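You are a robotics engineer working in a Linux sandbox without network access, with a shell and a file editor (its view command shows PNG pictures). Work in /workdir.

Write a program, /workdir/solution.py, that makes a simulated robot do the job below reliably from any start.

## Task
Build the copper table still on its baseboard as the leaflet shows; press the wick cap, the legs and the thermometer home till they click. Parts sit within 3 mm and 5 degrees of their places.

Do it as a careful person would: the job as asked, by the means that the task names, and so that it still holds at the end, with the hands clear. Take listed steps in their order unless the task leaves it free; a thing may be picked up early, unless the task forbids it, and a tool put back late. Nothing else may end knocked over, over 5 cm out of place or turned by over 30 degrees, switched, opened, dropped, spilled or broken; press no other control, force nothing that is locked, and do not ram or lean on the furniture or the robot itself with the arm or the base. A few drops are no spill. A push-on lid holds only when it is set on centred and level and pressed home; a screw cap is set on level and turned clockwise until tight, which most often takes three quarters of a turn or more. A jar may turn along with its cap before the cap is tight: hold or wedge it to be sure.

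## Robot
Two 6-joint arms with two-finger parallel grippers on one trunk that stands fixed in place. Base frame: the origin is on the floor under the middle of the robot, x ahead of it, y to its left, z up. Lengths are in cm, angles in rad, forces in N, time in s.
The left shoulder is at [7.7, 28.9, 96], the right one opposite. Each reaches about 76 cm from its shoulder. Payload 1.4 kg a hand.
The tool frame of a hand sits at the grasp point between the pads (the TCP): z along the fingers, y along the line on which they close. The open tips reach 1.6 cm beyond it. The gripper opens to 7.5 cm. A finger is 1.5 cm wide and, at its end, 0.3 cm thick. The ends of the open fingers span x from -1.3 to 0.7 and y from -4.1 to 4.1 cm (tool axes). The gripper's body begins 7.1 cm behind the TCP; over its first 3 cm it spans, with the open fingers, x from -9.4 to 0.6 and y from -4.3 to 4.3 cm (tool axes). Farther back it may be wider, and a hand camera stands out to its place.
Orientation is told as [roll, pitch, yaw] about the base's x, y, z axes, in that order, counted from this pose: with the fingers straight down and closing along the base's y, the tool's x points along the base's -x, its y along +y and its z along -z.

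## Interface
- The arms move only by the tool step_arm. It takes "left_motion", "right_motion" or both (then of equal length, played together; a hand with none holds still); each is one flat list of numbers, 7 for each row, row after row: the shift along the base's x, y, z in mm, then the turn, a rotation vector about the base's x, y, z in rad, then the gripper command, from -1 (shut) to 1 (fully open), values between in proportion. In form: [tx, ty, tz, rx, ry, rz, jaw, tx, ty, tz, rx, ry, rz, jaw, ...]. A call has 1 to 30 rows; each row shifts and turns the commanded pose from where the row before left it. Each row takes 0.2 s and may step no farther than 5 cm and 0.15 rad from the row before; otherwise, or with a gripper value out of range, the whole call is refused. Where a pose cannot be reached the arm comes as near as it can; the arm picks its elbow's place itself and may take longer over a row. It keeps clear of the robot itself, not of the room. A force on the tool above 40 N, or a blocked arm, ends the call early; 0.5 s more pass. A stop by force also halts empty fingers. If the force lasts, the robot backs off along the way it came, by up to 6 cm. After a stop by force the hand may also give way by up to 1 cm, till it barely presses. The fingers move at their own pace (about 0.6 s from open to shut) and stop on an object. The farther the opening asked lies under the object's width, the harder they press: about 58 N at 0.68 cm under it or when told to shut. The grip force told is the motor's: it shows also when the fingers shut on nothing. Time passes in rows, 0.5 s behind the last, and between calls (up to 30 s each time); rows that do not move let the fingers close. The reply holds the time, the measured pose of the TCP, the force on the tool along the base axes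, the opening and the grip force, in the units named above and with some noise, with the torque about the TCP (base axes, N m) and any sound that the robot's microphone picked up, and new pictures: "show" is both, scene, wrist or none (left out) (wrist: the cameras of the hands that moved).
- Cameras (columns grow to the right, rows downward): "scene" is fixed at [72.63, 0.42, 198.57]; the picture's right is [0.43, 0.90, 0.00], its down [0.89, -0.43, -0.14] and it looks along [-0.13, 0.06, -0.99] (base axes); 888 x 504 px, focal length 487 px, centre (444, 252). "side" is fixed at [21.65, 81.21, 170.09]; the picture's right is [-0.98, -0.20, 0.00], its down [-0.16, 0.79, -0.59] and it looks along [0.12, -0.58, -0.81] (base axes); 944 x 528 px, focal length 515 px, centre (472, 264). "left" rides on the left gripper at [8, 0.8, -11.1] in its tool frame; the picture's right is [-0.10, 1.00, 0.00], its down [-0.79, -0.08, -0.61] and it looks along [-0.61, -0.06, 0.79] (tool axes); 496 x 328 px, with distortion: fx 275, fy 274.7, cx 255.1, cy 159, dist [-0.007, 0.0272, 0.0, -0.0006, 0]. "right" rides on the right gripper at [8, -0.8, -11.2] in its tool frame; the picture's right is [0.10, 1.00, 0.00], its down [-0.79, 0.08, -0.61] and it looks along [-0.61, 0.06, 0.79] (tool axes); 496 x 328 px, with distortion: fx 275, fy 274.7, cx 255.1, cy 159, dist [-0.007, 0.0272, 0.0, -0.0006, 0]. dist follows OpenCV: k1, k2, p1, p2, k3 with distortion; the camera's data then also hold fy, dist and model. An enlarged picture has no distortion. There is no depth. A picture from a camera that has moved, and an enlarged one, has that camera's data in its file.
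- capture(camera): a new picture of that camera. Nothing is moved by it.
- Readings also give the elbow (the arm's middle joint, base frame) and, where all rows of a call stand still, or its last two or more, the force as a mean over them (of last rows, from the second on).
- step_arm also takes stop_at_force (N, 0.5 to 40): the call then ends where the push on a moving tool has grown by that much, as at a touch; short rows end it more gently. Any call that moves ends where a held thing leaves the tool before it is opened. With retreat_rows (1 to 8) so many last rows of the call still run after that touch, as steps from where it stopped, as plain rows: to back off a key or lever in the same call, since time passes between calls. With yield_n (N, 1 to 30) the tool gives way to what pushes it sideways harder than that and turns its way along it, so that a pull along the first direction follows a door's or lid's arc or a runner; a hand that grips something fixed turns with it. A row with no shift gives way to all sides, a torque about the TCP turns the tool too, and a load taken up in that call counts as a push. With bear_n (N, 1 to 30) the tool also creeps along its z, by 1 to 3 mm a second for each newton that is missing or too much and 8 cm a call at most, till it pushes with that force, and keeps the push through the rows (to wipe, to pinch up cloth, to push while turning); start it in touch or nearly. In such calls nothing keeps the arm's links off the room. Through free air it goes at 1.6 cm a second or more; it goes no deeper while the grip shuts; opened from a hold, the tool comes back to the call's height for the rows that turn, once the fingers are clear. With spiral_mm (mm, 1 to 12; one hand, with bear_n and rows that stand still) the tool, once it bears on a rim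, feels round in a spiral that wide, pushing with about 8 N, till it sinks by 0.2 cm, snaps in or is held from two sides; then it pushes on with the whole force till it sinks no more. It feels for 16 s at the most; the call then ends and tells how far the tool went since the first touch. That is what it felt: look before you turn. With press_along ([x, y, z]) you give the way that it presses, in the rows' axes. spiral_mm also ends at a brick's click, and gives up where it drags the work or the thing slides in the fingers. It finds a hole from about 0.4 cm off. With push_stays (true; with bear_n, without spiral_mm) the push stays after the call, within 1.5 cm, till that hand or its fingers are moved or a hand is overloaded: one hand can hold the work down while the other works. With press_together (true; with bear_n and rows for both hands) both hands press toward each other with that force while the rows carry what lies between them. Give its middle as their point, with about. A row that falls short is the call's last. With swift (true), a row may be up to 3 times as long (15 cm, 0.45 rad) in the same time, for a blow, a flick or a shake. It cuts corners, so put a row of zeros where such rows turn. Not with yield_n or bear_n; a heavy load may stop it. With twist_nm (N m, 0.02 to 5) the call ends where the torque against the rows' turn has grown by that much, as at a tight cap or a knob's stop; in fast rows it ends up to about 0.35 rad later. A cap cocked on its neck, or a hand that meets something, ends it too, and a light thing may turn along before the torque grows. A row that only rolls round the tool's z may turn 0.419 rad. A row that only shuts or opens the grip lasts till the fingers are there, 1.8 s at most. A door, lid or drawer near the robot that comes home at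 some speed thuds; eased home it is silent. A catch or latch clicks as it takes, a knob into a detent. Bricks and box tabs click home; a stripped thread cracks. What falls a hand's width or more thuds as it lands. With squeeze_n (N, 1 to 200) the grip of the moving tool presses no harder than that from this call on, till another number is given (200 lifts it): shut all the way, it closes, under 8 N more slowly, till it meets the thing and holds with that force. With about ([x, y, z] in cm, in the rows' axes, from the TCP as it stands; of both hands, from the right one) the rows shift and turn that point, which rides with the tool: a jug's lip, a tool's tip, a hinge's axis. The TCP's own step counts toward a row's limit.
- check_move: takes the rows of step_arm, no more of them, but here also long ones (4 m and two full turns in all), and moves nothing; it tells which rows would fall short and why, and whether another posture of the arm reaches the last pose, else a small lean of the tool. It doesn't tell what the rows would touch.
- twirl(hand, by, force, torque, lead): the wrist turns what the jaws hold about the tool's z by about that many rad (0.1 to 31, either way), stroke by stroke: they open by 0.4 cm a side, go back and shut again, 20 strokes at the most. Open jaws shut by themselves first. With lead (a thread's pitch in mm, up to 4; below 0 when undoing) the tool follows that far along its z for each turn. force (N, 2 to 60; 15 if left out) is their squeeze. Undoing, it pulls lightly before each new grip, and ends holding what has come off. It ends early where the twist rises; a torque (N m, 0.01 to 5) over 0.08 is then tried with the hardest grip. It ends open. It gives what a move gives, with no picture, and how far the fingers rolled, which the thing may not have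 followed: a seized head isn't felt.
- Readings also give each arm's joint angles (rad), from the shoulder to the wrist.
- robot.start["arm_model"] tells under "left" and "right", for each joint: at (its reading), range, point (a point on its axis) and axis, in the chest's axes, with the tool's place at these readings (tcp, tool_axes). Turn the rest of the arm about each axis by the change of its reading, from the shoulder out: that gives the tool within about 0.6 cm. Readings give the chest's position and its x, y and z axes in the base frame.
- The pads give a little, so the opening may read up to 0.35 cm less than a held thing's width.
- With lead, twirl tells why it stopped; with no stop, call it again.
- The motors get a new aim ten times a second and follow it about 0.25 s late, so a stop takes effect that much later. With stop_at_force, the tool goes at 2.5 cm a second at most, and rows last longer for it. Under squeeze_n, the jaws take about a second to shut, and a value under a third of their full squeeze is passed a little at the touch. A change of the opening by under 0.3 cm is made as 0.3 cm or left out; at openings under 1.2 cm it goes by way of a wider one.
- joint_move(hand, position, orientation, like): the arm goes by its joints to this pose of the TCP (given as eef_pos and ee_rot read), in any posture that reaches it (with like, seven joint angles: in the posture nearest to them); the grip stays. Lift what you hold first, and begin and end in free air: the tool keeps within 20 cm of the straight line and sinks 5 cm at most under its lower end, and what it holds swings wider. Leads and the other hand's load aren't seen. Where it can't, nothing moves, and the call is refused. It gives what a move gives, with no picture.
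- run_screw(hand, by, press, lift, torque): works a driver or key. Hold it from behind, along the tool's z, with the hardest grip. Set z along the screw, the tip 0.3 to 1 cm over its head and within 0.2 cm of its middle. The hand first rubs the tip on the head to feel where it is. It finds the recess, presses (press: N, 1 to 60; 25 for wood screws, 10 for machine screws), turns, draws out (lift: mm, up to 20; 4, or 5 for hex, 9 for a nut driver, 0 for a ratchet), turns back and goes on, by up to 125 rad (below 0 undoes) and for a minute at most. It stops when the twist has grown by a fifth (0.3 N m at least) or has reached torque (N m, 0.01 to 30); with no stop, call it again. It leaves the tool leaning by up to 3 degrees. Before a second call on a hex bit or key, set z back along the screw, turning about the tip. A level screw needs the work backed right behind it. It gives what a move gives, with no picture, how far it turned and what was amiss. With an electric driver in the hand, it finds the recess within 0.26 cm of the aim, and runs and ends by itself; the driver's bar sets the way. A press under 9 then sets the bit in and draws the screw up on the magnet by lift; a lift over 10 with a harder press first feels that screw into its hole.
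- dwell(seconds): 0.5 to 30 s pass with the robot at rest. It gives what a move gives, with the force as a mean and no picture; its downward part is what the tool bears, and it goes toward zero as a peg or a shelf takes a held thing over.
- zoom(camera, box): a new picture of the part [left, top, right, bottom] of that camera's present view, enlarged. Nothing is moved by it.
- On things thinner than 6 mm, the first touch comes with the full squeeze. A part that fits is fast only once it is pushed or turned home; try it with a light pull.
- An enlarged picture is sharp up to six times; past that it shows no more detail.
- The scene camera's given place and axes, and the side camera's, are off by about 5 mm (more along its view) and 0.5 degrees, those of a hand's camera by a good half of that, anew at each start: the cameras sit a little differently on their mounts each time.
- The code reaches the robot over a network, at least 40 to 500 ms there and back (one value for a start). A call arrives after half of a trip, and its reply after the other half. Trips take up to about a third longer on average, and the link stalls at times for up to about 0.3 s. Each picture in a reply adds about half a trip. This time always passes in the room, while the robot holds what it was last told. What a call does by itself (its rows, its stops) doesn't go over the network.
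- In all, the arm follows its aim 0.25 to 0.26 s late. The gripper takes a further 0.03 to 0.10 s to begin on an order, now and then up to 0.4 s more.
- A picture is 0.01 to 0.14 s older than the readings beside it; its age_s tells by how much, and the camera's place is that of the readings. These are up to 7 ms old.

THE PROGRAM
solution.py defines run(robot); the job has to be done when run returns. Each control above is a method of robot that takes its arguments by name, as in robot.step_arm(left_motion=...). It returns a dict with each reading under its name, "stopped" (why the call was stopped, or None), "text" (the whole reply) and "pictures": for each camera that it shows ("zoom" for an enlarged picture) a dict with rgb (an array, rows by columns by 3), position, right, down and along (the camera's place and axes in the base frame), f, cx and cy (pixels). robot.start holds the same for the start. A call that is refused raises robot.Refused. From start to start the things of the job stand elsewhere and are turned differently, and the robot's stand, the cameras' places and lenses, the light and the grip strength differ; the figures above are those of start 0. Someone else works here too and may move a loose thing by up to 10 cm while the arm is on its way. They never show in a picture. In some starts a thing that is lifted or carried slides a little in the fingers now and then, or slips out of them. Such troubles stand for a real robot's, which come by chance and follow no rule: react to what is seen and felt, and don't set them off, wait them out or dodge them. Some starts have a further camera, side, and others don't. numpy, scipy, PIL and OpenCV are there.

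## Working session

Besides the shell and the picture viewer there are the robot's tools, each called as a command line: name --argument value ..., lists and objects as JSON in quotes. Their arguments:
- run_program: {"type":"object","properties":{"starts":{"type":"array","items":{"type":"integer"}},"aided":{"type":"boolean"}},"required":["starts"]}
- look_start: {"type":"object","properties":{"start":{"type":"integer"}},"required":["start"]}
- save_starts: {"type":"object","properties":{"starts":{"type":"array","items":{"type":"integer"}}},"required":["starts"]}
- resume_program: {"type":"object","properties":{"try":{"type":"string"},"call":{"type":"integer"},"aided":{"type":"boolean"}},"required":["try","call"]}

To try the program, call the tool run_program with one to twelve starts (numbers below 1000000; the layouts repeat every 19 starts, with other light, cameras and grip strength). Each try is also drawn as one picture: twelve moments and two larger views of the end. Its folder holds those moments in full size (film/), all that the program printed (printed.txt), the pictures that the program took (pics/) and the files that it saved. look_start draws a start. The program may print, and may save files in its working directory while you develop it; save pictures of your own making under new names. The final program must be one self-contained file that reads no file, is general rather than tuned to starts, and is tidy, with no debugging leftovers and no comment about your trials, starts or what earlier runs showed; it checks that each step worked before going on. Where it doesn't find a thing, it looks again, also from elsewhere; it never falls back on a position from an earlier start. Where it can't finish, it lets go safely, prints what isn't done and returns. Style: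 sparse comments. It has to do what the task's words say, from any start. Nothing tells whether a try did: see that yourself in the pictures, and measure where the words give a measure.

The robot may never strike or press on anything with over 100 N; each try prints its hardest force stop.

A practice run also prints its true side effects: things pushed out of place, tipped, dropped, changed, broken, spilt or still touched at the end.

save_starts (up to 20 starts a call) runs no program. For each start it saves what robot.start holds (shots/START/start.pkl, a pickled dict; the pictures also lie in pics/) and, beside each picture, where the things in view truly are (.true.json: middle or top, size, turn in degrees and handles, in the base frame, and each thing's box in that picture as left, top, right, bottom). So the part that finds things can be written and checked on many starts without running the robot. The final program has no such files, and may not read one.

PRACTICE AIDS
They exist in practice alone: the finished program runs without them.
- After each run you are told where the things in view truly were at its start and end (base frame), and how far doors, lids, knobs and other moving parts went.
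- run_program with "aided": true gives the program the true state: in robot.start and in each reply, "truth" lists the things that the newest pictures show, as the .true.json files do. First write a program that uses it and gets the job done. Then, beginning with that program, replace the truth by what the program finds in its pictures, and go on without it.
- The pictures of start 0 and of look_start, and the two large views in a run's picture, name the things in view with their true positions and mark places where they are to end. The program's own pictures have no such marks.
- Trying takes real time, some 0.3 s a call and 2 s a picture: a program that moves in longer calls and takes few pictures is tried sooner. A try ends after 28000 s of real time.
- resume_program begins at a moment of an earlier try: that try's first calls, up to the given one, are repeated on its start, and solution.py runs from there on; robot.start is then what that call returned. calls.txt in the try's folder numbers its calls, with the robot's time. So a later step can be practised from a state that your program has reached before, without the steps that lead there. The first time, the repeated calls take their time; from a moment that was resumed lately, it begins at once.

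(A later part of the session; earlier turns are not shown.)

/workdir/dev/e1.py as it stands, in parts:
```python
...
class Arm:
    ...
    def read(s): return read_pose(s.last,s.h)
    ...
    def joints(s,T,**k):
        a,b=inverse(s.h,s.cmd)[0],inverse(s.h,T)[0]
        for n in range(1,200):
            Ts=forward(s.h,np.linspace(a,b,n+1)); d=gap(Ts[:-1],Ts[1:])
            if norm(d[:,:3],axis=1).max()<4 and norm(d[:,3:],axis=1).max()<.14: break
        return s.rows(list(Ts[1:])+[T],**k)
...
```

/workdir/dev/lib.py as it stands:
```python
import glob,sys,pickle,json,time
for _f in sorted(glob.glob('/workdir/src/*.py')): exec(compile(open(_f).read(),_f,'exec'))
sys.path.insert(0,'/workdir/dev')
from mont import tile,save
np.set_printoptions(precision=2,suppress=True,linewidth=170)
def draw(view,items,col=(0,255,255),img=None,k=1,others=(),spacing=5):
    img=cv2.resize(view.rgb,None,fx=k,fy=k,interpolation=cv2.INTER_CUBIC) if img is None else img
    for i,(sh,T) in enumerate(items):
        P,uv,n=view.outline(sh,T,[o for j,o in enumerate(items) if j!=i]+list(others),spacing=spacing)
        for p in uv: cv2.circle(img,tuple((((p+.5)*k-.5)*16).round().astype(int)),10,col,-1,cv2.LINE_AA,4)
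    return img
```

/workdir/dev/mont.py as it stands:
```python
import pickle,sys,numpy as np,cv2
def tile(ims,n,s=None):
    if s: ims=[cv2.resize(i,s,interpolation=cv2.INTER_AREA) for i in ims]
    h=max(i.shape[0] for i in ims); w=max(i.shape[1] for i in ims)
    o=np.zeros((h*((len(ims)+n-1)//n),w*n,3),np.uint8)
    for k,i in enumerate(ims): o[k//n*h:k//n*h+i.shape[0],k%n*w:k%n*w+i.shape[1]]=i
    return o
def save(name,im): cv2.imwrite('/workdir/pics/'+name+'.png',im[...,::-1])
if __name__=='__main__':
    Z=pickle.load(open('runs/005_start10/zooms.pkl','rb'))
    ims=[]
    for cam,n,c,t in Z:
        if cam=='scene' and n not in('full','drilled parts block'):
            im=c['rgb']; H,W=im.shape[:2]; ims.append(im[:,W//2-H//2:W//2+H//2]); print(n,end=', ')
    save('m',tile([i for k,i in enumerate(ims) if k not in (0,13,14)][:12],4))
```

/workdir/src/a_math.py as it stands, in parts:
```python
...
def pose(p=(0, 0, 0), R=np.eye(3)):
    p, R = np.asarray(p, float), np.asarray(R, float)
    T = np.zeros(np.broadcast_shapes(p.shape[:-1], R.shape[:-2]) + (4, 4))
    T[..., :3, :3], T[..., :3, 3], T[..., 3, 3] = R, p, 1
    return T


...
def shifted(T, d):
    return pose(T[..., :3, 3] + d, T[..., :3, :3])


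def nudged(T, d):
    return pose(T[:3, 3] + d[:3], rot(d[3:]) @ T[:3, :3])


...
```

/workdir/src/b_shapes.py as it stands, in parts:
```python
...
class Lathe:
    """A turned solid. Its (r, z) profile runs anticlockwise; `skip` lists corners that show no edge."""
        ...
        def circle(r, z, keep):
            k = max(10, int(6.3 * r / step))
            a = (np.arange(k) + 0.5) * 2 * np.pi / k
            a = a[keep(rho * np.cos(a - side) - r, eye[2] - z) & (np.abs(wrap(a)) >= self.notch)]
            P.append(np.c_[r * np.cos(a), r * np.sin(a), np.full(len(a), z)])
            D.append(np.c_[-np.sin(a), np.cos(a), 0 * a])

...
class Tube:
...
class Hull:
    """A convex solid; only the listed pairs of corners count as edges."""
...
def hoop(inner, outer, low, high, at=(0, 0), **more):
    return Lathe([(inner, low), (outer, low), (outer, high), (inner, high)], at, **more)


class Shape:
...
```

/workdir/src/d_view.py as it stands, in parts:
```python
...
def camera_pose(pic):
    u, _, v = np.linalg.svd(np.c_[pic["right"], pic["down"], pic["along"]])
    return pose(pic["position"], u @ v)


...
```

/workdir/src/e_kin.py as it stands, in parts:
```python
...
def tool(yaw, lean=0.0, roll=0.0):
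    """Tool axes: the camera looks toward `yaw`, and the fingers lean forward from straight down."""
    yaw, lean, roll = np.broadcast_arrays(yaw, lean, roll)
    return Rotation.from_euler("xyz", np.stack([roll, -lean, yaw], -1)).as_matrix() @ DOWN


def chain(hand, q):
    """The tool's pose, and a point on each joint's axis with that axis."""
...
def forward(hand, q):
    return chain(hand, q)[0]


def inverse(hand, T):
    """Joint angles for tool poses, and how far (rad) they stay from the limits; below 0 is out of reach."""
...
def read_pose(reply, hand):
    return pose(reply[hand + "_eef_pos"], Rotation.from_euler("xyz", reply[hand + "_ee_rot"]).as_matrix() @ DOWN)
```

View /workdir/pics/m.png

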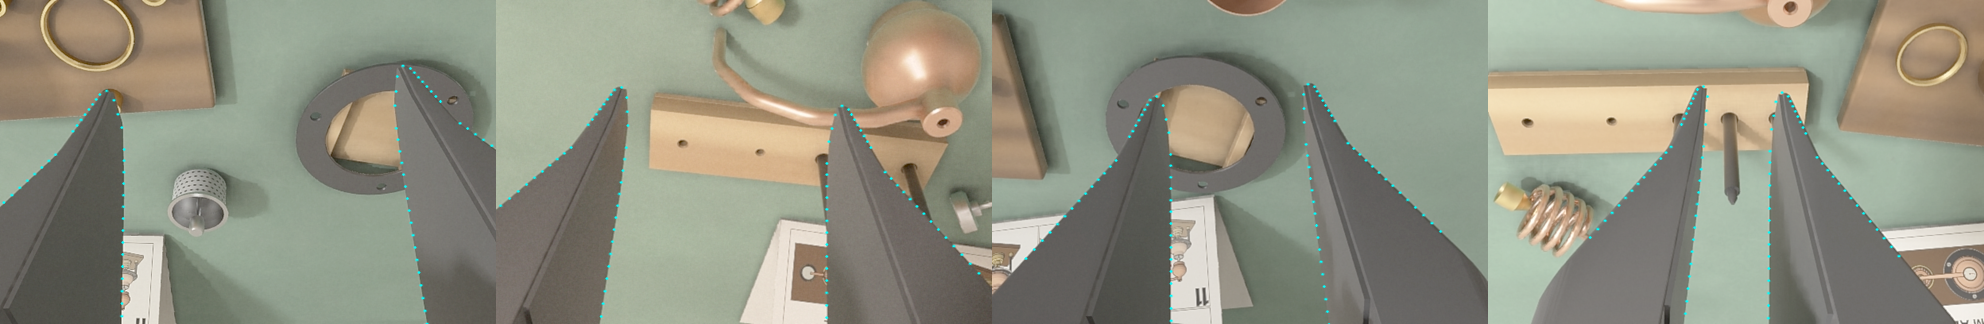

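```bash
cd /workdir; cat > dev/plot.py <<'E'
import numpy as np,cv2
COL=[(0,0,255),(255,0,0),(0,150,0),(200,0,200),(0,160,160),(120,120,0)]
def plot(series,title='',size=(320,260),line=True):
    W,H=size; im=np.full((H,W,3),255,np.uint8)
    X=np.concatenate([np.asarray(s[0],float) for s in series]); Y=np.concatenate([np.asarray(s[1],float) for s in series])
    x0,x1,y0,y1=X.min(),X.max()+1e-9,Y.min(),Y.max()+1e-9
    f=lambda x,y:np.c_[35+(np.asarray(x)-x0)/(x1-x0)*(W-45),H-20-(np.asarray(y)-y0)/(y1-y0)*(H-40)].astype(np.int32)
    for lo,hi,ax in((x0,x1,0),(y0,y1,1)):
        st=10**np.floor(np.log10((hi-lo)/2.5)); st*=5 if (hi-lo)/st>16 else 2 if (hi-lo)/st>7 else 1
        for v in np.arange(np.ceil(lo/st),hi/st)*st:
            p=f([v,v],[y0,y1]) if ax==0 else f([x0,x1],[v,v]); cv2.line(im,tuple(p[0]),tuple(p[1]),(150,)*3 if abs(v)<1e-9 else (225,)*3)
            cv2.putText(im,'%g'%round(v,6),(p[0][0]-8,H-5) if ax==0 else (1,p[0][1]+4),0,.35,(0,0,0))
    for s,c in zip(series,COL*5):
        p=f(*s)
        if line: cv2.polylines(im,[p],False,c,1,cv2.LINE_AA)
        for q in p: cv2.circle(im,tuple(q),2,c,-1)
    cv2.putText(im,title,(40,12),0,.45,(0,0,0)); return im
E
cat > solution.py <<'E'
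exec(open('/workdir/dev/e1.py').read())
def run(robot):
    A={h:Arm(robot,h) for h in HANDS}
    A['left'].joints(pose([42,28,92],tool(0,.5))); A['right'].joints(pose([56,-28,92],tool(0.4,.9)))
    out=[]; rng=np.random.default_rng(0)
    q0={h:inverse(h,A[h].cmd)[0] for h in HANDS}
    def go(tag,ds):
        k={}
        for h in HANDS:
            a=A[h]; rows=[]
            for d in ds:
                T=forward(h,q0[h]+d); g=gap(a.cmd,T); a.cmd=T; rows+=[*(g[:3]*10),*g[3:],1]
            k[h+'_motion']=[float(x) for x in rows]
        r=robot.step_arm(**k)
        out.append((tag,ds[-1],{h:inverse(h,read_pose(r,h))[0]-q0[h] for h in HANDS},r))
    sg=np.array([1,1,-1,1,1,1.]); d=np.zeros(6)
    for x in np.r_[np.arange(1,21),np.arange(19,-21,-1)]*.002: go('loop',[sg*x]); d=sg*x
    for i in range(40):
        e=rng.uniform(-.03,.03,6); go('rand',[d+(e-d)*u for u in (.5,1)]); d=e
    for i in range(24):
        e=rng.uniform(-.004,.004,6); go('same',[(d+e-sg*.04)/2,e-sg*.04,e-sg*.04,e-sg*.025,e-sg*.012,e-sg*.004,e]); d=e
    pickle.dump((q0,out),open('dyn.pkl','wb'))
E
```

```text
(no output)
```

run_program --starts '[16,3]'

```text
start 16: the program ran to its end; ended at 172 s after 126 calls; force stops 0; side effects: none; picture: runs/009_start16/film.png
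truly, at the start (base frame, cm): still baseboard middle [43.0, 10.0, 78.4], turned -90.0 degrees; spirit burner middle [26.7, 13.7, 75.8], turned -103.0 degrees; stand ring middle [54.0, 38.8, 75.9], turned -86.0 degrees; copper boiler middle [27.6, 30.7, 78.4], turned -80.0 degrees; herb sieve middle [60.4, 23.4, 76.8], turned -95.0 degrees; onion head middle [43.6, -22.0, 78.9], turned -86.0 degrees; receiving glass middle [22.9, -0.7, 76.3], turned 128.0 degrees; copper cooler middle [29.3, -15.0, 77.9], turned -26.0 degrees; copper coil middle [37.9, -30.6, 76.6], turned -41.0 degrees; wick cap middle [29.6, -3.2, 75.3], turned -180.0 degrees; stand leg middle [53.5, -14.3, 79.6], turned -92.0 degrees; stand leg middle [53.4, -17.7, 79.6], turned -92.0 degrees; stand leg middle [53.2, -21.2, 79.6], turned -92.0 degrees; dial thermometer middle [57.3, -5.9, 75.8], turned 125.0 degrees; ring rest middle [54.0, 38.8, 74.9], turned -106.0 degrees; drilled parts block middle [53.2, -23.5, 75.1], turned -92.0 degrees
truly, at the end (base frame, cm): still baseboard middle [43.0, 10.0, 78.4], turned -90.0 degrees; spirit burner middle [26.7, 13.7, 75.8], turned -103.0 degrees; stand ring middle [54.0, 38.8, 75.9], turned -86.0 degrees; copper boiler middle [27.6, 30.7, 78.4], turned -80.0 degrees; herb sieve middle [60.4, 23.4, 76.8], turned -95.0 degrees; onion head middle [43.6, -22.0, 78.9], turned -86.0 degrees; receiving glass middle [22.9, -0.7, 76.3], turned 128.0 degrees; copper cooler middle [29.3, -15.0, 77.9], turned -26.0 degrees; copper coil middle [37.9, -30.6, 76.6], turned -41.0 degrees; wick cap middle [29.6, -3.2, 75.3], turned -180.0 degrees; stand leg middle [53.5, -14.3, 79.6], turned -92.0 degrees; stand leg middle [53.4, -17.7, 79.6], turned -92.0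 degrees; stand leg middle [53.2, -21.2, 79.6], turned -92.0 degrees; dial thermometer middle [57.3, -5.9, 75.8], turned 125.0 degrees; drilled parts block middle [53.2, -23.5, 75.1], turned -92.0 degrees; ring rest middle [54.0, 38.8, 74.9], turned -106.0 degrees

start 3: the program ran to its end; ended at 153 s after 126 calls; force stops 0; side effects: none; picture: runs/009_start3/film.png
truly, at the start (base frame, cm): still baseboard middle [53.0, 5.0, 78.4], turned -90.0 degrees; spirit burner middle [38.0, 13.6, 75.8], turned -131.0 degrees; stand ring middle [52.2, 38.6, 75.9], turned -73.0 degrees; copper boiler middle [36.1, 46.4, 78.4], turned -6.0 degrees; herb sieve middle [33.1, 25.5, 76.8], turned -3.0 degrees; onion head middle [45.9, -27.2, 78.9], turned -86.0 degrees; receiving glass middle [36.7, -1.6, 76.3], turned -38.0 degrees; copper cooler middle [34.2, -20.7, 77.9], turned 25.0 degrees; copper coil middle [72.2, -36.8, 76.6], turned 3.0 degrees; wick cap middle [66.8, 8.1, 75.3], turned 5.0 degrees; stand leg middle [56.4, -21.8, 79.6], turned -88.0 degrees; stand leg middle [56.5, -25.3, 79.6], turned -88.0 degrees; stand leg middle [56.6, -28.8, 79.6], turned -88.0 degrees; dial thermometer middle [65.4, -2.0, 75.8], turned 131.0 degrees; ring rest middle [52.2, 38.6, 74.9], turned -93.0 degrees; drilled parts block middle [56.7, -31.0, 75.1], turned -88.0 degrees
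truly, at the end (base frame, cm): still baseboard middle [53.0, 5.0, 78.4], turned -90.0 degrees; spirit burner middle [38.0, 13.6, 75.8], turned -131.0 degrees; stand ring middle [52.2, 38.6, 75.9], turned -73.0 degrees; copper boiler middle [36.1, 46.4, 78.4], turned -6.0 degrees; herb sieve middle [33.1, 25.5, 76.8], turned -3.0 degrees; onion head middle [45.9, -27.2, 78.9], turned -86.0 degrees; receiving glass middle [36.7, -1.6, 76.3], turned -38.0 degrees; copper cooler middle [34.2, -20.7, 77.9], turned 25.0 degrees; copper coil middle [72.2, -36.8, 76.6], turned 3.0 degrees; wick cap middle [66.8, 8.1, 75.3], turned 5.0 degrees; stand leg middle [56.4, -21.8, 79.6], turned -88.0 degrees; stand leg middle [56.5, -25.3, 79.6], turned -88.0 degrees; stand leg middle [56.6, -28.8, 79.6], turned -88.0 degrees; dial thermometer middle [65.4, -2.0, 75.8], turned 131.0 degrees; drilled parts block middle [56.7, -31.0, 75.1], turned -88.0 degrees; ring rest middle [52.2, 38.6, 74.9], turned -93.0 degrees
```

```bash
cd /workdir; cat > dev/t.py <<'E'
exec(open('/workdir/dev/lib.py').read())
from plot import plot
D={s:pickle.load(open(f'runs/009_start{s}/dyn.pkl','rb')) for s in (16,3)}
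ims=[]
for tag in ('loop','rand','same'):
  for j in range(6):
    S=[]
    for s in D:
      for h in HANDS:
        o=[x for x in D[s][1] if x[0]==tag]; c=np.array([x[1][j] for x in o])*1e3; q=np.array([x[2][h][j] for x in o])*1e3
        S.append((c,q) if tag=='loop' else (c[1:]-q[:-1],(c-q)[1:]) if tag=='rand' else (c,c-q))
    ims.append(plot(S,f'{tag} j{j}',line=tag=='loop',size=(330,330)))
save('m',tile(ims,6))
E
python dev/t.py
```

```text
(no output)
```

View /workdir/pics/m.png

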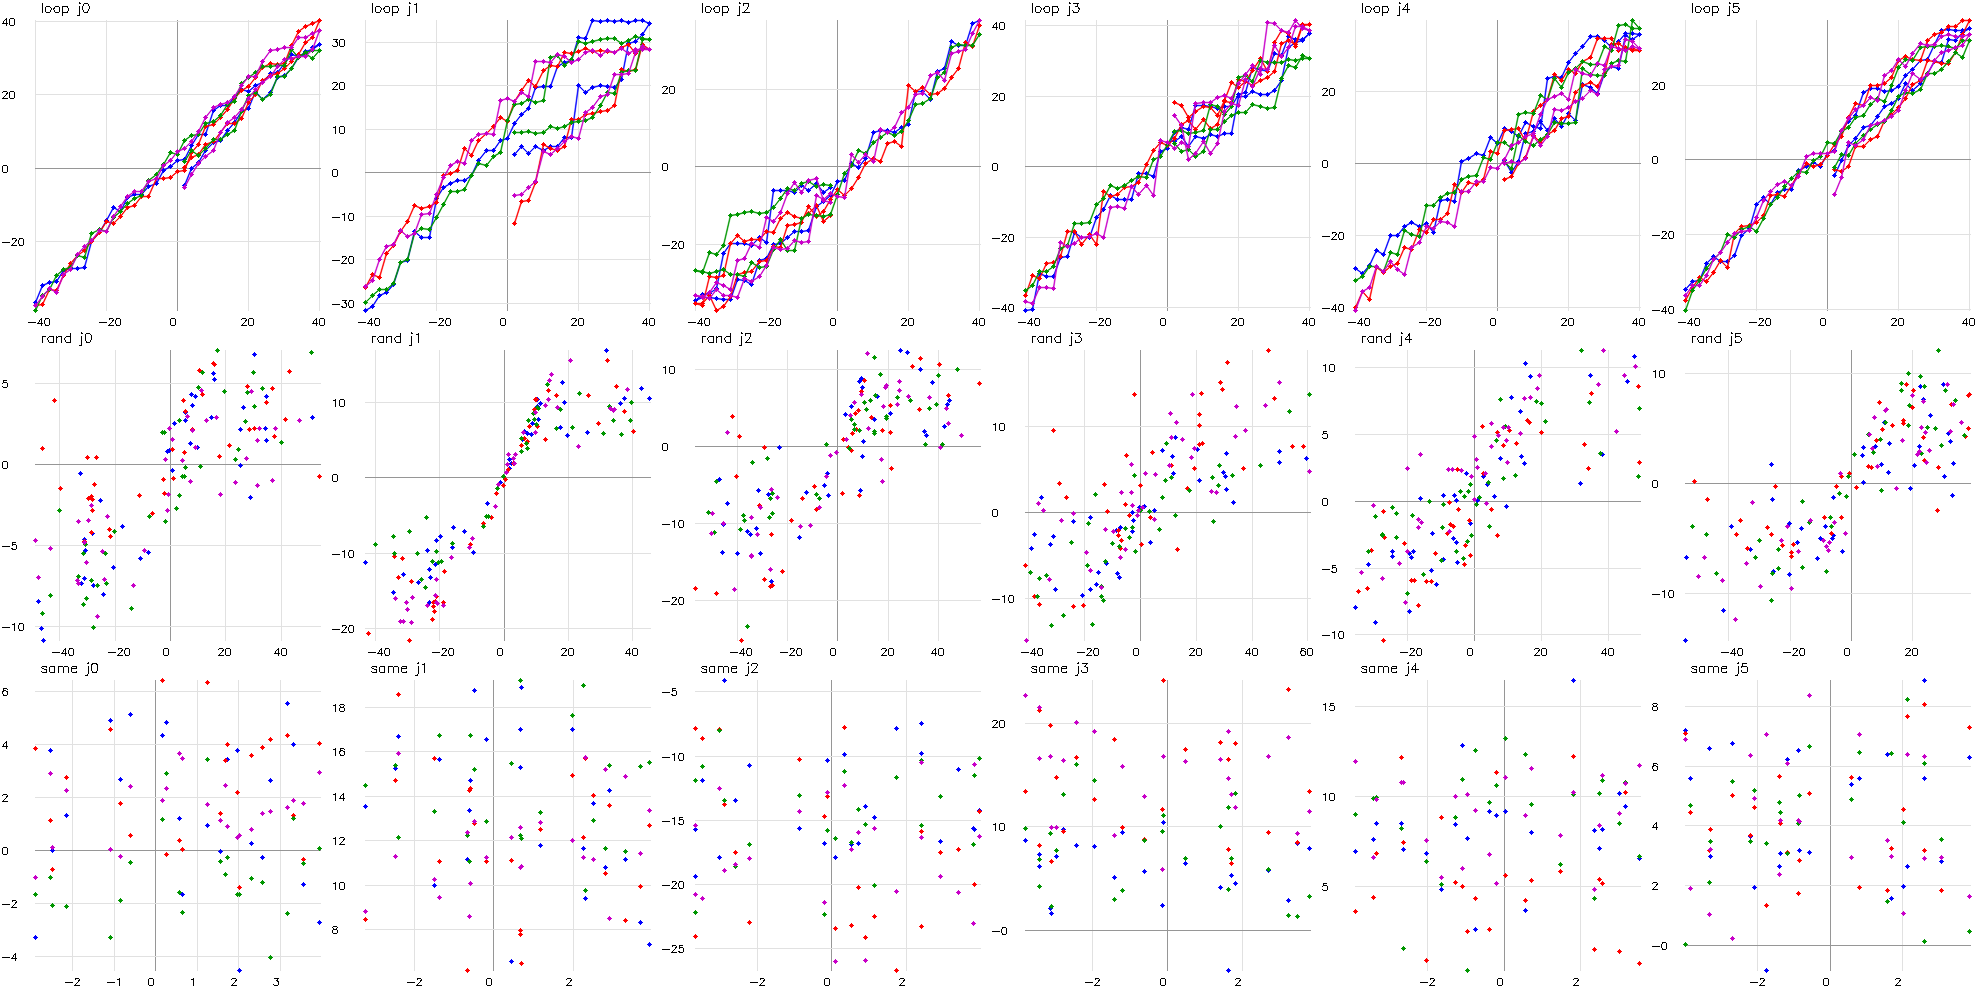

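```bash
cd /workdir; cat > dev/t.py <<'E'
exec(open('/workdir/dev/lib.py').read())
D={s:pickle.load(open(f'runs/009_start{s}/dyn.pkl','rb')) for s in (16,3)}
q0,out=D[16]; h='left'
print(out[5][3]['text'])
for o in out[14:34]:
    r=o[3]; print(o[1][0].round(3),np.array(r[h+'_joint angles'])*1000-np.array(out[0][3][h+'_joint angles'])*1000,(o[2][h]-out[0][2][h])*1000, r[h+'_eef_pos'],r[h+'_ee_rot'])
for s in D:
  q0,out=D[s]
  for h in HANDS:
    e=np.array([gap(forward(h,q0[h]+o[1]),read_pose(o[3],h)) for o in out if o[0]=='same']); print(s,h,e.mean(0)*[10,10,10,1e3,1e3,1e3],e.std(0)*[10,10,10,1e3,1e3,1e3])
    J=np.array([np.array(o[3][h+'_joint angles'])[[0,1,3,4,5,6]] for o in out]); Q=np.array([o[2][h] for o in out]); sg=np.sign([np.corrcoef(J[:,j],Q[:,j])[0,1] for j in range(6)]); print(sg,(J*sg-Q).std(0)*1000,(J*sg-Q-q0[h]).mean(0))
E
python dev/t.py
```

```text
t: 11.2
left_eef_pos: [41.99, 28.51, 91.94]
left_ee_rot: [0.017, -0.492, -0.003]
left_contact_force: [-2.7, 0.5, -0.5]
left_torque: [-0.07, -0.04, 0.0]
left_grip_width: 7.51
left_finger_force: 0.0
left_joint angles: [0.054, 0.089, 0.0, 2.007, 0.553, 1.611, 0.044]
left_elbow: [10.4, 29.81, 122.28]
right_eef_pos: [55.98, -27.39, 91.99]
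right_ee_rot: [0.019, -0.893, 0.396]
right_contact_force: [-2.0, -0.1, 0.4]
right_torque: [-0.05, -0.02, 0.0]
right_grip_width: 7.51
right_finger_force: 0.0
right_joint angles: [-0.04, 0.386, 0.0, 1.82, 0.096, 1.216, -0.286]
right_elbow: [17.9, -30.51, 120.52]
left joints allow a turn about the tool's z of: [2.094, -2.094]
right joints allow a turn about the tool's z of: [2.269, -1.745]
chest position: [0.01, 0.01, 96.0]
chest axes: [[1.0, 0.0, 0.0], [0.0, 1.0, 0.0], [0.0, 0.0, 1.0]]
0.03 [-28.  16.   0. -14.  14.  27. -28.] [ 29.97  15.28 -14.39  14.59  23.99  30.54] [42.06, 29.44, 91.81] [0.04, -0.479, -0.005]
0.032 [-31.  16.   0. -17.  18.  27. -28.] [ 31.85  17.23 -17.12  17.42  25.99  30.4 ] [42.07, 29.54, 91.81] [0.042, -0.477, -0.003]
0.034 [-33.  24.   0. -26.  28.  28. -34.] [ 34.92  25.58 -26.05  26.73  25.54  36.58] [42.09, 29.67, 91.74] [0.045, -0.468, -0.007]
0.036 [-35.  24.   0. -26.  28.  37. -35.] [ 36.58  25.83 -27.33  27.99  34.7   36.27] [42.1, 29.88, 91.77] [0.054, -0.468, -0.005]
0.038 [-35.  26.   0. -28.  30.  35. -37.] [ 37.12  27.46 -27.65  28.53  33.51  38.52] [42.09, 29.89, 91.72] [0.054, -0.466, -0.007]
0.04 [-38.  30.   0. -28.  30.  35. -39.] [ 38.27  30.   -29.21  30.53  34.94  39.52] [42.08, 29.96, 91.67] [0.056, -0.463, -0.007]
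0.038 [-36.  31.   0. -30.  30.  35. -37.] [ 37.67  30.83 -28.51  29.03  35.2   38.98] [42.09, 29.94, 91.63] [0.056, -0.463, -0.007]
0.036 [-35.  30.   0. -30.  30.  37. -37.] [ 35.73  30.83 -28.51  29.02  35.17  39.04] [42.09, 29.87, 91.63] [0.056, -0.463, -0.009]
0.034 [-33.  30.   0. -30.  30.  35. -37.] [ 35.01  30.2  -28.67  29.77  33.05  39.29] [42.08, 29.81, 91.65] [0.054, -0.463, -0.01]
0.032 [-35.  30.   0. -30.  25.  34. -37.] [ 35.68  30.79 -28.83  24.3   31.3   39.05] [42.21, 29.8, 91.67] [0.052, -0.468, -0.009]
0.03 [-31.  30.   0. -30.  25.  35. -34.] [ 33.31  30.52 -28.97  24.96  33.27  35.14] [42.2, 29.73, 91.68] [0.052, -0.468, -0.007]
0.028 [-29.  30.   0. -24.  21.  34. -30.] [ 30.8   30.67 -23.82  19.9   34.29  31.1 ] [42.16, 29.64, 91.55] [0.051, -0.468, -0.005]
0.026 [-29.  30.   0. -24.  21.  35. -30.] [ 30.5   30.58 -24.13  20.32  34.43  30.83] [42.16, 29.63, 91.56] [0.051, -0.468, -0.005]
0.024 [-26.  30.   0. -24.  21.  34. -27.] [ 27.95  30.88 -25.02  20.93  31.58  28.55] [42.17, 29.48, 91.57] [0.047, -0.468, -0.005]
0.022 [-26.  26.   0. -19.  14.  32. -25.] [ 27.11  26.61 -18.84  14.03  29.57  27.  ] [42.16, 29.41, 91.57] [0.044, -0.473, -0.004]
0.02 [-24.  26.   0. -19.  14.  30. -23.] [ 25.55  26.9  -18.45  13.4   27.19  23.83] [42.16, 29.3, 91.55] [0.04, -0.473, -0.002]
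0.018 [-26.  19.   0. -14.   9.  23. -23.] [ 26.22  21.52 -14.78   9.99  22.98  22.75] [42.15, 29.25, 91.64] [0.035, -0.478, 0.0]
0.016 [-22.  21.   0. -14.   9.  25. -21.] [ 23.97  21.23 -14.45   9.97  23.09  22.53] [42.14, 29.17, 91.64] [0.035, -0.478, -0.002]
0.014 [-21.  19.   0. -12.   9.  25. -21.] [ 21.81  20.28 -12.96   9.39  22.71  23.27] [42.11, 29.09, 91.63] [0.035, -0.478, -0.005]
0.012 [-21.  14.   0. -10.   9.  11. -21.] [ 21.77  15.52 -11.37  10.06   8.81  23.3 ] [42.06, 28.86, 91.73] [0.021, -0.48, -0.005]
16 left [-2.31 -1.96  0.63 -9.51 -5.18 -1.61] [0.7  0.8  0.66 1.9  2.16 1.88]
[-1.  1.  1.  1.  1. -1.] [0.7  0.86 1.06 1.17 0.95 0.91] [-0.   -0.   -0.    0.    1.57 -0.  ]
16 right [-1.67 -2.17  0.92 -7.1  -9.4  -3.96] [0.87 0.81 0.75 2.21 2.58 1.76]
[ 1.  1.  1.  1. -1.  1.] [0.66 0.73 1.18 1.42 1.14 0.82] [-0.   -0.    0.    0.   -1.57 -0.  ]
3 left [-2.21 -1.15  0.67 -9.89 -6.57  0.33] [0.51 0.3  0.59 2.6  2.92 1.87]
[-1.  1.  1.  1.  1. -1.] [0.71 0.86 0.98 1.11 1.01 0.86] [-0.   -0.   -0.    0.    1.57 -0.  ]
3 right [ -1.44  -2.31   0.9   -9.33 -10.14  -5.77] [0.65 0.52 1.04 1.54 1.82 2.35]
[ 1.  1.  1.  1. -1.  1.] [0.78 0.82 1.09 1.41 1.28 0.84] [-0.   -0.    0.    0.   -1.57 -0.  ]
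```

```bash
cd /workdir; cat > dev/t.py <<'E'
exec(open('/workdir/dev/lib.py').read())
from plot import plot
D={s:pickle.load(open(f'runs/009_start{s}/dyn.pkl','rb')) for s in (16,3)}
S=[[] for _ in range(6)]
for s in D:
  q0,out=D[s]
  for h in HANDS:
    tau=[];lag=[]
    for o in out:
        r=o[3]; q=q0[h]+o[2][h]; T,P,A=chain(h,q)
        tau.append(np.cross(A,T[:3,3]-P)@r[h+'_contact_force']/100+A@r[h+'_torque']); lag.append(o[1]-o[2][h])
    tau=np.array(tau); lag=np.array(lag)
    print(s,h,end=' ')
    for j in range(6):
        S[j].append((lag[:,j]*1000,tau[:,j])); k,b=np.polyfit(lag[:,j],tau[:,j],1); print('%.0f %.2f (%.1f)'%(k,b,np.std(tau[:,j]-k*lag[:,j]-b)/abs(k)*1000),end=' | ')
    print()
save('m',tile([plot(s,line=False) for s in S],6))
E
python dev/t.py
```

```text
16 left -26 0.01 (7.6) | 8 0.07 (37.1) | -59 -0.05 (9.0) | 41 0.03 (9.9) | -7 0.00 (14.4) | -4 0.00 (9.4) | 
16 right -13 0.00 (21.0) | -9 0.09 (37.7) | -40 0.01 (13.5) | 20 0.03 (19.0) | 1 -0.01 (76.9) | 1 -0.00 (40.6) | 
3 left -18 -0.04 (11.9) | 11 0.07 (23.6) | -53 -0.03 (9.3) | 30 0.05 (12.7) | -9 -0.01 (10.9) | -5 0.00 (7.5) | 
3 right -15 -0.02 (18.4) | -7 0.06 (57.2) | -46 -0.00 (12.1) | 16 0.04 (24.1) | 2 -0.01 (55.6) | -1 0.00 (63.0) | 
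```

View /workdir/pics/m.png

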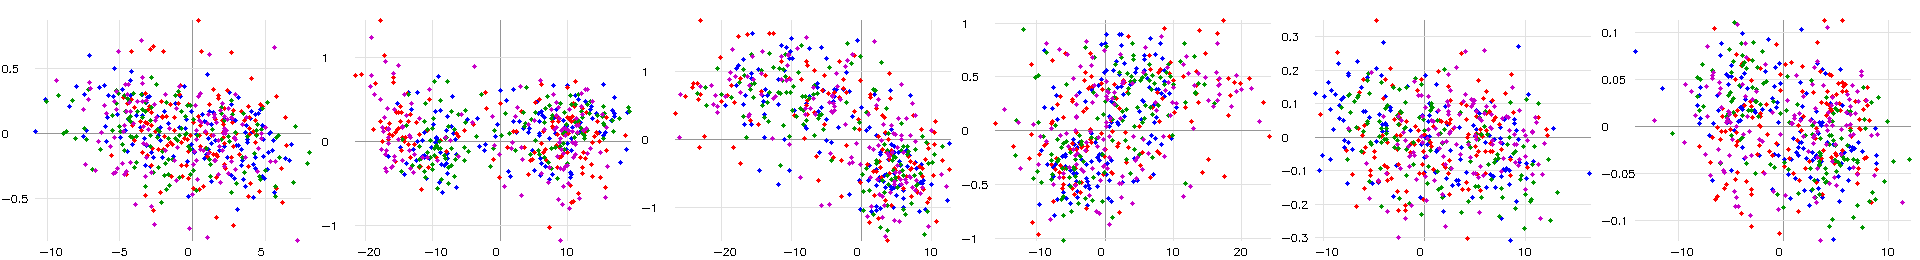

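```bash
cd /workdir; python dev/t2.py 2>&1 | grep -v errs | awk 'NR%4==1 || NR%4==3 || NR%4==0' | cut -c1-210
```

```text
  rms [0.05 0.08 0.08 0.12 0.15 0.15] off [ 0.43 -0.25  0.61 -0.54 -0.75 -0.86] mount [-0.39 -0.22  0.2 ] [-0.02  0.06  0.  ]
  rms [0.05 0.06 0.06 0.1  0.12 0.13] off [ 0.4  -0.78 -1.99 -0.32 -0.69 -0.92] mount [-0.38 -0.22  0.23] [0.   0.09 0.01] 
        comp [ 0.    0.07  0.42  0.42 -0.24 -0.  ] bl [-0.06 -0.04  0.05  0.03  0.03 -0.05] board [ 0.16 -0.09  0.05]
  rms [0.05 0.07 0.07 0.1  0.1  0.08] off [-0.02  0.49  0.02 -0.09 -0.15 -0.21] mount [0.06 0.36 0.29] [ 0.28  0.19 -0.06]
  rms [0.05 0.05 0.04 0.08 0.07 0.06] off [-0.01 -0.27 -3.04  0.06 -0.23 -0.12] mount [0.1  0.37 0.32] [ 0.26  0.17 -0.08] 
        comp [-0.    0.06  0.54  0.41  0.05 -0.  ] bl [-0.12 -0.04 -0.04 -0.01 -0.05 -0.07] board [0.02 0.03 0.01]
  rms [0.05 0.06 0.08 0.08 0.13 0.13] off [ 0.56 -0.21  0.75 -0.89 -1.96  1.47] mount [-0.17  0.15  0.2 ] [-0.06  0.26 -0.02]
  rms [0.05 0.05 0.08 0.06 0.09 0.08] off [ 0.57 -0.85 -4.47 -0.59 -1.97  1.53] mount [-0.13  0.12  0.19] [-0.06  0.22 -0.02] 
        comp [-0.    0.07  0.93 -0.3   0.56 -0.  ] bl [-0.17 -0.02  0.03 -0.01 -0.01 -0.04] board [ 0.12 -0.09  0.03]
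  rms [0.04 0.07 0.09 0.08 0.09 0.1 ] off [-1.35  0.48  0.18  1.33  1.82  4.77] mount [-0.08 -0.18  0.36] [-0.28 -0.15  0.04]
  rms [0.03 0.05 0.07 0.06 0.06 0.1 ] off [-1.34 -0.25 -3.45  1.82  1.78  4.8 ] mount [-0.03 -0.17  0.48] [-0.27 -0.19  0.06] 
        comp [ 0.    0.07  0.6   0.47  0.3  -0.  ] bl [-0.12 -0.   -0.02  0.01 -0.07 -0.06] board [-0.1  -0.04 -0.02]
  rms [0.06 0.07 0.05 0.11 0.14 0.11] off [ 0.7   0.58 -0.35  1.96 -1.28  2.8 ] mount [ 0.13  0.19 -0.16] [-0.27 -0.08 -0.03]
  rms [0.04 0.06 0.05 0.11 0.09 0.1 ] off [ 0.71  0.77 -3.58  2.24 -1.24  2.87] mount [ 0.15  0.17 -0.04] [-0.25 -0.1  -0.02] 
        comp [-0.    0.01  0.5   0.43 -0.45 -0.  ] bl [-0.09 -0.04 -0.02 -0.   -0.06 -0.01] board [-0.23  0.12 -0.  ]
  rms [0.06 0.07 0.07 0.08 0.13 0.1 ] off [-0.61  0.39 -0.03 -0.39  1.59  1.49] mount [-0.21  0.19 -0.1 ] [-0.26 -0.41  0.01]
  rms [0.05 0.04 0.04 0.06 0.07 0.08] off [-0.69 -0.78 -1.06 -0.16  1.6   1.56] mount [-0.21  0.22  0.01] [-0.24 -0.48 -0.02] 
        comp [-0.    0.08  0.2   0.57  0.92  0.  ] bl [-0.15 -0.02 -0.02 -0.04 -0.01 -0.05] board [0.11 0.13 0.01]
```

```bash
cd /workdir; cat > src/c_parts.py <<'E'


# ---------------------------------------------------------------- the kit, as the leaflet draws it

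TABLE = 74.0
BOARD_TOP, BURNER_X, PEDESTAL_X, GLASS_X = 1.8, -8.5, 4.5, 11.8
THIRDS = [5.8 * np.array([np.cos(a), np.sin(a)]) for a in np.radians([90, 210, 330])]
PEGS = (-9.25, -5.75, -2.25)


def slab(length, width, low, high, round_off):
    corners, b = [(1, 1), (-1, 1), (-1, -1), (1, -1), (1, 1)], round_off
    levels = ((b, low), (0, low + b), (0, high - b), (b, high))
    body = Hull([(x * (length - u), y * (width - u), z) for x, y in corners[:4] for u, z in levels])
    return [body] + [Tube([(x * (length - b), y * (width - b), z) for x, y in corners], b) for z in (high - b, low + b)]


def hole(radius, z, at):
    return hoop(radius, radius + 0.01, z - 0.02, z + 0.002, at, skip=(0, 1, 2))


def baseboard():
    t = BOARD_TOP
    socket = [(0.53, t), (0.845, t), (0.845, 3.21), (0.625, 3.21), (0.53, 3.07)]
    return Shape(*slab(15.98, 7.48, 0.2, t, 0.28),
                 hoop(2.8, 2.96, t, 2.42, (BURNER_X, 0)), hoop(2.14, 2.29, t, 2.32, (GLASS_X, 0)),
                 Lathe([(0, t), (3.38, t), (3.38, 8.03), (0, 8.03)], (PEDESTAL_X, 0), skip=(2,)),
                 hoop(2.98, 3.38, 8.03, 8.87, (PEDESTAL_X, 0), notch=0.23),
                 *[Lathe(socket, p + [BURNER_X, 0], skip=(0, 4)) for p in THIRDS])


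def worm():
    u, turns = np.linspace(0, 1, 7)[:-1], 23.62
    ease = u + 0.78 * u * (1 - u)
    a = np.r_[2.27 * (u - 1), np.linspace(0, turns, 53), turns + 2.27 * (1 - u[::-1])]
    r = 2.37 * np.r_[ease, np.ones(53), ease[::-1]]
    z = np.r_[2.29 + 0.39 * u, np.linspace(2.68, 6.87, 53), 7.28 - 0.41 * u[::-1]]
    funnel = [(0, 7.05), (0.25, 7.05), (0.9, 8.12), (0.94, 8.12), (0.94, 9.7), (0.85, 9.7), (0.52, 9.2), (0.52, 8.2), (0, 8.2)]
    return Shape(Tube(np.r_[[[0, 0, 0]], np.c_[r * np.cos(a), r * np.sin(a), z]], 0.282), Lathe(funnel, skip=(2, 7)))


SHAPES = {
    "baseboard": baseboard(),
    "block": Shape(*slab(11.25, 3, 0, 2.2, 0.15), *[hole(0.57, 2.2, (x, 0)) for x in PEGS]),
    "rest": Shape(box((-4.3, -4.3, 0), (4.3, 4.3, 0.6)), box((-4.3, -4.3, 0.6), (4.3, -2.9, 1.8)), box((-4.3, 2.9, 0.6), (4.3, 4.3, 1.8))),
    "burner": Shape(Lathe([(0, 0), (2.6, 0), (2.6, 2.12), (2.12, 2.76), (1, 2.76), (1, 3.45), (0.91, 3.6), (0, 3.6)])),
    "cap": Shape(Lathe([(0, 1.1), (1.02, 1.1), (1.02, 0), (1.35, 0), (1.35, 1.39), (1.06, 1.6), (0.4, 1.6), (0.4, 2.04),
                        (0.375, 2.04), (0.375, 2.6), (0, 2.6)], skip=(1, 5), lines=[(1.355, 1.39)])),
    "leg": Shape(Lathe([(0, 0), (0.5, 0), (0.5, 9), (0.29, 9), (0.29, 9.6), (0.1, 10), (0, 10)])),
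    "ring": Shape(hoop(4.5, 6.8, 0, 0.3), *[hole(0.405, 0.3, p) for p in THIRDS]),
    "boiler": Shape(Lathe([(0, 0), (3.38, 0), (4.05, 0.5), (4.4, 2.55), (4.75, 2.55), (4.75, 2.95), (4.47, 2.95), (4.53, 4),
                           (4.3, 5), (3.6, 6), (2.5, 6.75), (2.5, 8.8), (2.44, 8.8), (2.44, 6.8), (0, 1)], skip=(3, 10, 12, 13))),
    "sieve": Shape(Lathe([(0, 0), (2.02, 0), (2.29, 0.44), (2.29, 3.42), (2.56, 3.42), (2.56, 3.56), (2.2, 3.56), (2.2, 0.2),
                          (0.2, 0.2), (0.2, 4.26), (0.635, 4.26), (0.635, 5.4), (0.5, 5.6), (0, 5.6)])),
    "glass": Shape(Lathe([(0, 0), (1.9, 0), (1.9, 4.6), (1.72, 4.6), (1.72, 0.32), (0, 0.32)], clear=True,
                         lines=[(1.92, 1.34), (1.92, 2.46), (1.92, 3.58)])),
    "cooler": Shape(Lathe([(0, 0), (2.87, 0), (2.87, 7.56), (2.9, 7.56), (2.9, 7.8), (2.82, 7.8), (2.82, 0.2), (0, 0.2)], skip=(2,)),
                    Tube([(2.8, 0, 0.71), (5.8, 0, 0.69), (6.55, 0, 0.38)], 0.28)),
    "coil": worm(),
    "head": Shape(Lathe([(0, 3), (2.6, 1.2), (2.6, 0), (2.82, 0), (2.82, 1.39), (3.43, 2.3), (3.74, 3.3), (3.59, 4.3), (3.03, 5.3),
                         (2.01, 6.3), (1.18, 7.3), (1.08, 8), (1.08, 9.29), (0.27, 9.29), (0.27, 8), (0, 8)], skip=(1, 14)),
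                  Tube([(0.8, 0, 7.9), (3.73, 0, 9.05), (7.2, 0, 9.2), (10.71, 0, 7.41), (12.64, 0, 4.7), (13, 0, 3.15), (13, 0, 0)], 0.457)),
    "thermometer": Shape(Lathe([(0, 0), (0.1, 0), (0.233, 0.4), (0.233, 3.67), (0.69, 3.67), (0.69, 4.47), (1.8, 4.47), (1.8, 5.5), (0, 5.5)])),
}
E
cat > src/f_arm.py <<'E'


# ---------------------------------------------------------------- one arm

PLAY = np.array([3, 10, 7, 5, 4.5, 4]) * 1e-3


def sag(q):
    """How far the links bend under their own weight, unseen by the motors."""
    upper, fore, hand = np.moveaxis(np.sin(np.cumsum(q[..., 1:4], -1) - [0, CRANK, CRANK]), -1, 0)
    return DEG * np.stack([0 * hand, 0.5 * upper, 2.5 * (fore - 1) + 0.6 * hand, 0.5 * hand, 0 * hand, 0 * hand], -1)


class Arm:
    """Works in true poses: `bias` and `mount` correct the joints' readings and the camera's place."""

    def __init__(self, robot, hand):
        self.robot, self.hand, self.reply = robot, hand, robot.start
        self.bias, self.side, self.jaw = np.zeros(6), np.zeros(6), 7.5
        self.given_mount = inv(read_pose(robot.start, hand)) @ camera_pose(robot.start["pictures"][hand])
        self.mount = self.given_mount

    def true(self, raw):
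        return raw + self.bias + sag(raw)

    def raw(self, q):
        return q - self.bias - sag(q - self.bias)

    @property
    def q(self):
        return self.true(inverse(self.hand, read_pose(self.reply, self.hand))[0])

    @property
    def T(self):
        return forward(self.hand, self.q)

    @property
    def width(self):
        return self.reply[self.hand + "_grip_width"]

    def solve(self, T):
        q, slack = inverse(self.hand, T)
        raw = self.raw(q)
        return q, np.minimum(np.minimum(slack + 0.02, (raw[..., 2] - CRANK - 0.12) / 4), np.minimum(raw - LOW, HIGH - raw).min(-1))

    def play(self, path, **options):
        """One row for each posture; a joint that turns back is first led across its friction's dead band."""
        path = np.vstack([self.q, path])
        sides = [self.side]
        for d in np.diff(path, axis=0):
            sides.append(np.clip(sides[-1] + d / KICK, -1, 1))
        aims = forward(self.hand, self.raw(path) + PLAY * np.array(sides))
        rows = np.c_[gap(aims[:-1], aims[1:]) * [10, 10, 10, 1, 1, 1], np.full(len(path) - 1, self.jaw / 3.75 - 1)]
        for i in range(0, len(rows), 30):
            self.reply = self.robot.step_arm(**{self.hand + "_motion": rows[i:i + 30].ravel().tolist()}, **options)
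            self.side = sides[min(i + 30, len(rows))]
            if self.reply["stopped"]:
                return False
        return True

    def line(self, T, step=1.2, **options):
        start = self.T
        d = gap(start, T)
        n = int(max(norm(d[:3]) / step, norm(d[3:]) / 0.06)) + 1
        return self.play(inverse(self.hand, np.array([nudged(start, d * (i + 1) / n) for i in range(n)]))[0], **options)
KICK = 0.0015
E
cat > solution.py <<'E'
exec(open('/workdir/dev/lib.py').read())
def run(robot):
    global KICK,PLAY
    rng=np.random.default_rng(0); out=[]; P0=PLAY.copy()
    for h,T0 in (('left',pose([42,28,92],tool(0.5,.4))),('right',pose([56,-28,92],tool(0.4,.9)))):
        a=Arm(robot,h); a.line(T0,3)
        for k in range(24):
            KICK,sc=((.0015,1),(.004,1),(.004,.6),(1,0))[k%4]; PLAY=P0*sc
            T=shifted(T0,rng.uniform(-.4,.4,3)); e=[]
            a.line(shifted(T,[0,0,2])); e.append(gap(shifted(T,[0,0,2]),a.T))
            for i in range(4): a.line(T,.6); e.append(gap(T,a.T))
            T=shifted(T,[*rng.uniform(-.2,.2,2),0])
            for i in range(3): a.line(T,.6); e.append(gap(T,a.T))
            out.append((h,k%4,e))
    pickle.dump(out,open('dyn.pkl','wb'))
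E
```

```text
(no output)
```

run_program --starts '[16]'

```text
start 16: the program ran to its end; ended at 447 s after 386 calls; force stops 0; side effects: none; picture: runs/010_start16/film.png
truly, at the start (base frame, cm): still baseboard middle [43.0, 10.0, 78.4], turned -90.0 degrees; spirit burner middle [26.7, 13.7, 75.8], turned -103.0 degrees; stand ring middle [54.0, 38.8, 75.9], turned -86.0 degrees; copper boiler middle [27.6, 30.7, 78.4], turned -80.0 degrees; herb sieve middle [60.4, 23.4, 76.8], turned -95.0 degrees; onion head middle [43.6, -22.0, 78.9], turned -86.0 degrees; receiving glass middle [22.9, -0.7, 76.3], turned 128.0 degrees; copper cooler middle [29.3, -15.0, 77.9], turned -26.0 degrees; copper coil middle [37.9, -30.6, 76.6], turned -41.0 degrees; wick cap middle [29.6, -3.2, 75.3], turned -180.0 degrees; stand leg middle [53.5, -14.3, 79.6], turned -92.0 degrees; stand leg middle [53.4, -17.7, 79.6], turned -92.0 degrees; stand leg middle [53.2, -21.2, 79.6], turned -92.0 degrees; dial thermometer middle [57.3, -5.9, 75.8], turned 125.0 degrees; ring rest middle [54.0, 38.8, 74.9], turned -106.0 degrees; drilled parts block middle [53.2, -23.5, 75.1], turned -92.0 degrees
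truly, at the end (base frame, cm): still baseboard middle [43.0, 10.0, 78.4], turned -90.0 degrees; spirit burner middle [26.7, 13.7, 75.8], turned -103.0 degrees; stand ring middle [54.0, 38.8, 75.9], turned -86.0 degrees; copper boiler middle [27.6, 30.7, 78.4], turned -80.0 degrees; herb sieve middle [60.4, 23.4, 76.8], turned -95.0 degrees; onion head middle [43.6, -22.0, 78.9], turned -86.0 degrees; receiving glass middle [22.9, -0.7, 76.3], turned 128.0 degrees; copper cooler middle [29.3, -15.0, 77.9], turned -26.0 degrees; copper coil middle [37.9, -30.6, 76.6], turned -41.0 degrees; wick cap middle [29.6, -3.2, 75.3], turned -180.0 degrees; stand leg middle [53.5, -14.3, 79.6], turned -92.0 degrees; stand leg middle [53.4, -17.7, 79.6], turned -92.0 degrees; stand leg middle [53.2, -21.2, 79.6], turned -92.0 degrees; dial thermometer middle [57.3, -5.9, 75.8], turned 125.0 degrees; drilled parts block middle [53.2, -23.5, 75.1], turned -92.0 degrees; ring rest middle [54.0, 38.8, 74.9], turned -106.0 degrees
```

```bash
cd /workdir; cat > dev/t.py <<'E'
exec(open('/workdir/dev/lib.py').read())
D=pickle.load(open('runs/010_start16/dyn.pkl','rb'))
for k in range(4):
    E=np.array([e for h,kk,e in D if kk==k])
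    print(k,'xy mm rms',np.sqrt((E[...,:2]**2).sum(-1).mean(0))*10,'max',norm(E[...,:2],axis=-1).max(0)*10,'\n   z',np.sqrt((E[...,2]**2).mean(0))*10,'rot',np.sqrt((E[...,3:]**2).sum(-1).mean(0))/DEG)
E
python dev/t.py
```

```text
0 xy mm rms [1.84 1.43 1.   1.27 1.41 1.24 1.32 1.24] max [2.95 2.46 1.71 2.22 2.74 2.25 2.15 2.56] 
   z [3.81 1.93 1.24 1.15 1.27 1.21 1.04 0.8 ] rot [0.6  0.33 0.25 0.29 0.37 0.3  0.34 0.33]
1 xy mm rms [1.42 1.12 0.98 1.04 1.22 0.91 1.13 0.87] max [2.24 2.21 2.23 1.77 2.49 1.69 1.75 1.36] 
   z [1.25 1.35 1.44 1.14 1.05 1.46 1.01 0.88] rot [0.34 0.27 0.28 0.24 0.25 0.3  0.22 0.24]
2 xy mm rms [1.96 1.27 1.02 0.75 0.88 1.17 0.8  1.16] max [3.5  1.83 1.87 1.24 1.31 1.7  1.24 1.85] 
   z [3.75 6.02 1.31 1.55 1.2  0.88 1.14 1.24] rot [0.52 0.65 0.28 0.26 0.3  0.24 0.28 0.27]
3 xy mm rms [2.37 1.96 1.01 1.   0.93 1.58 1.37 1.13] max [3.99 3.08 2.19 2.15 1.56 3.6  2.23 1.86] 
   z [7.86 8.95 2.03 2.31 1.91 2.18 1.5  1.33] rot [0.95 0.73 0.5  0.42 0.28 0.33 0.33 0.25]
```

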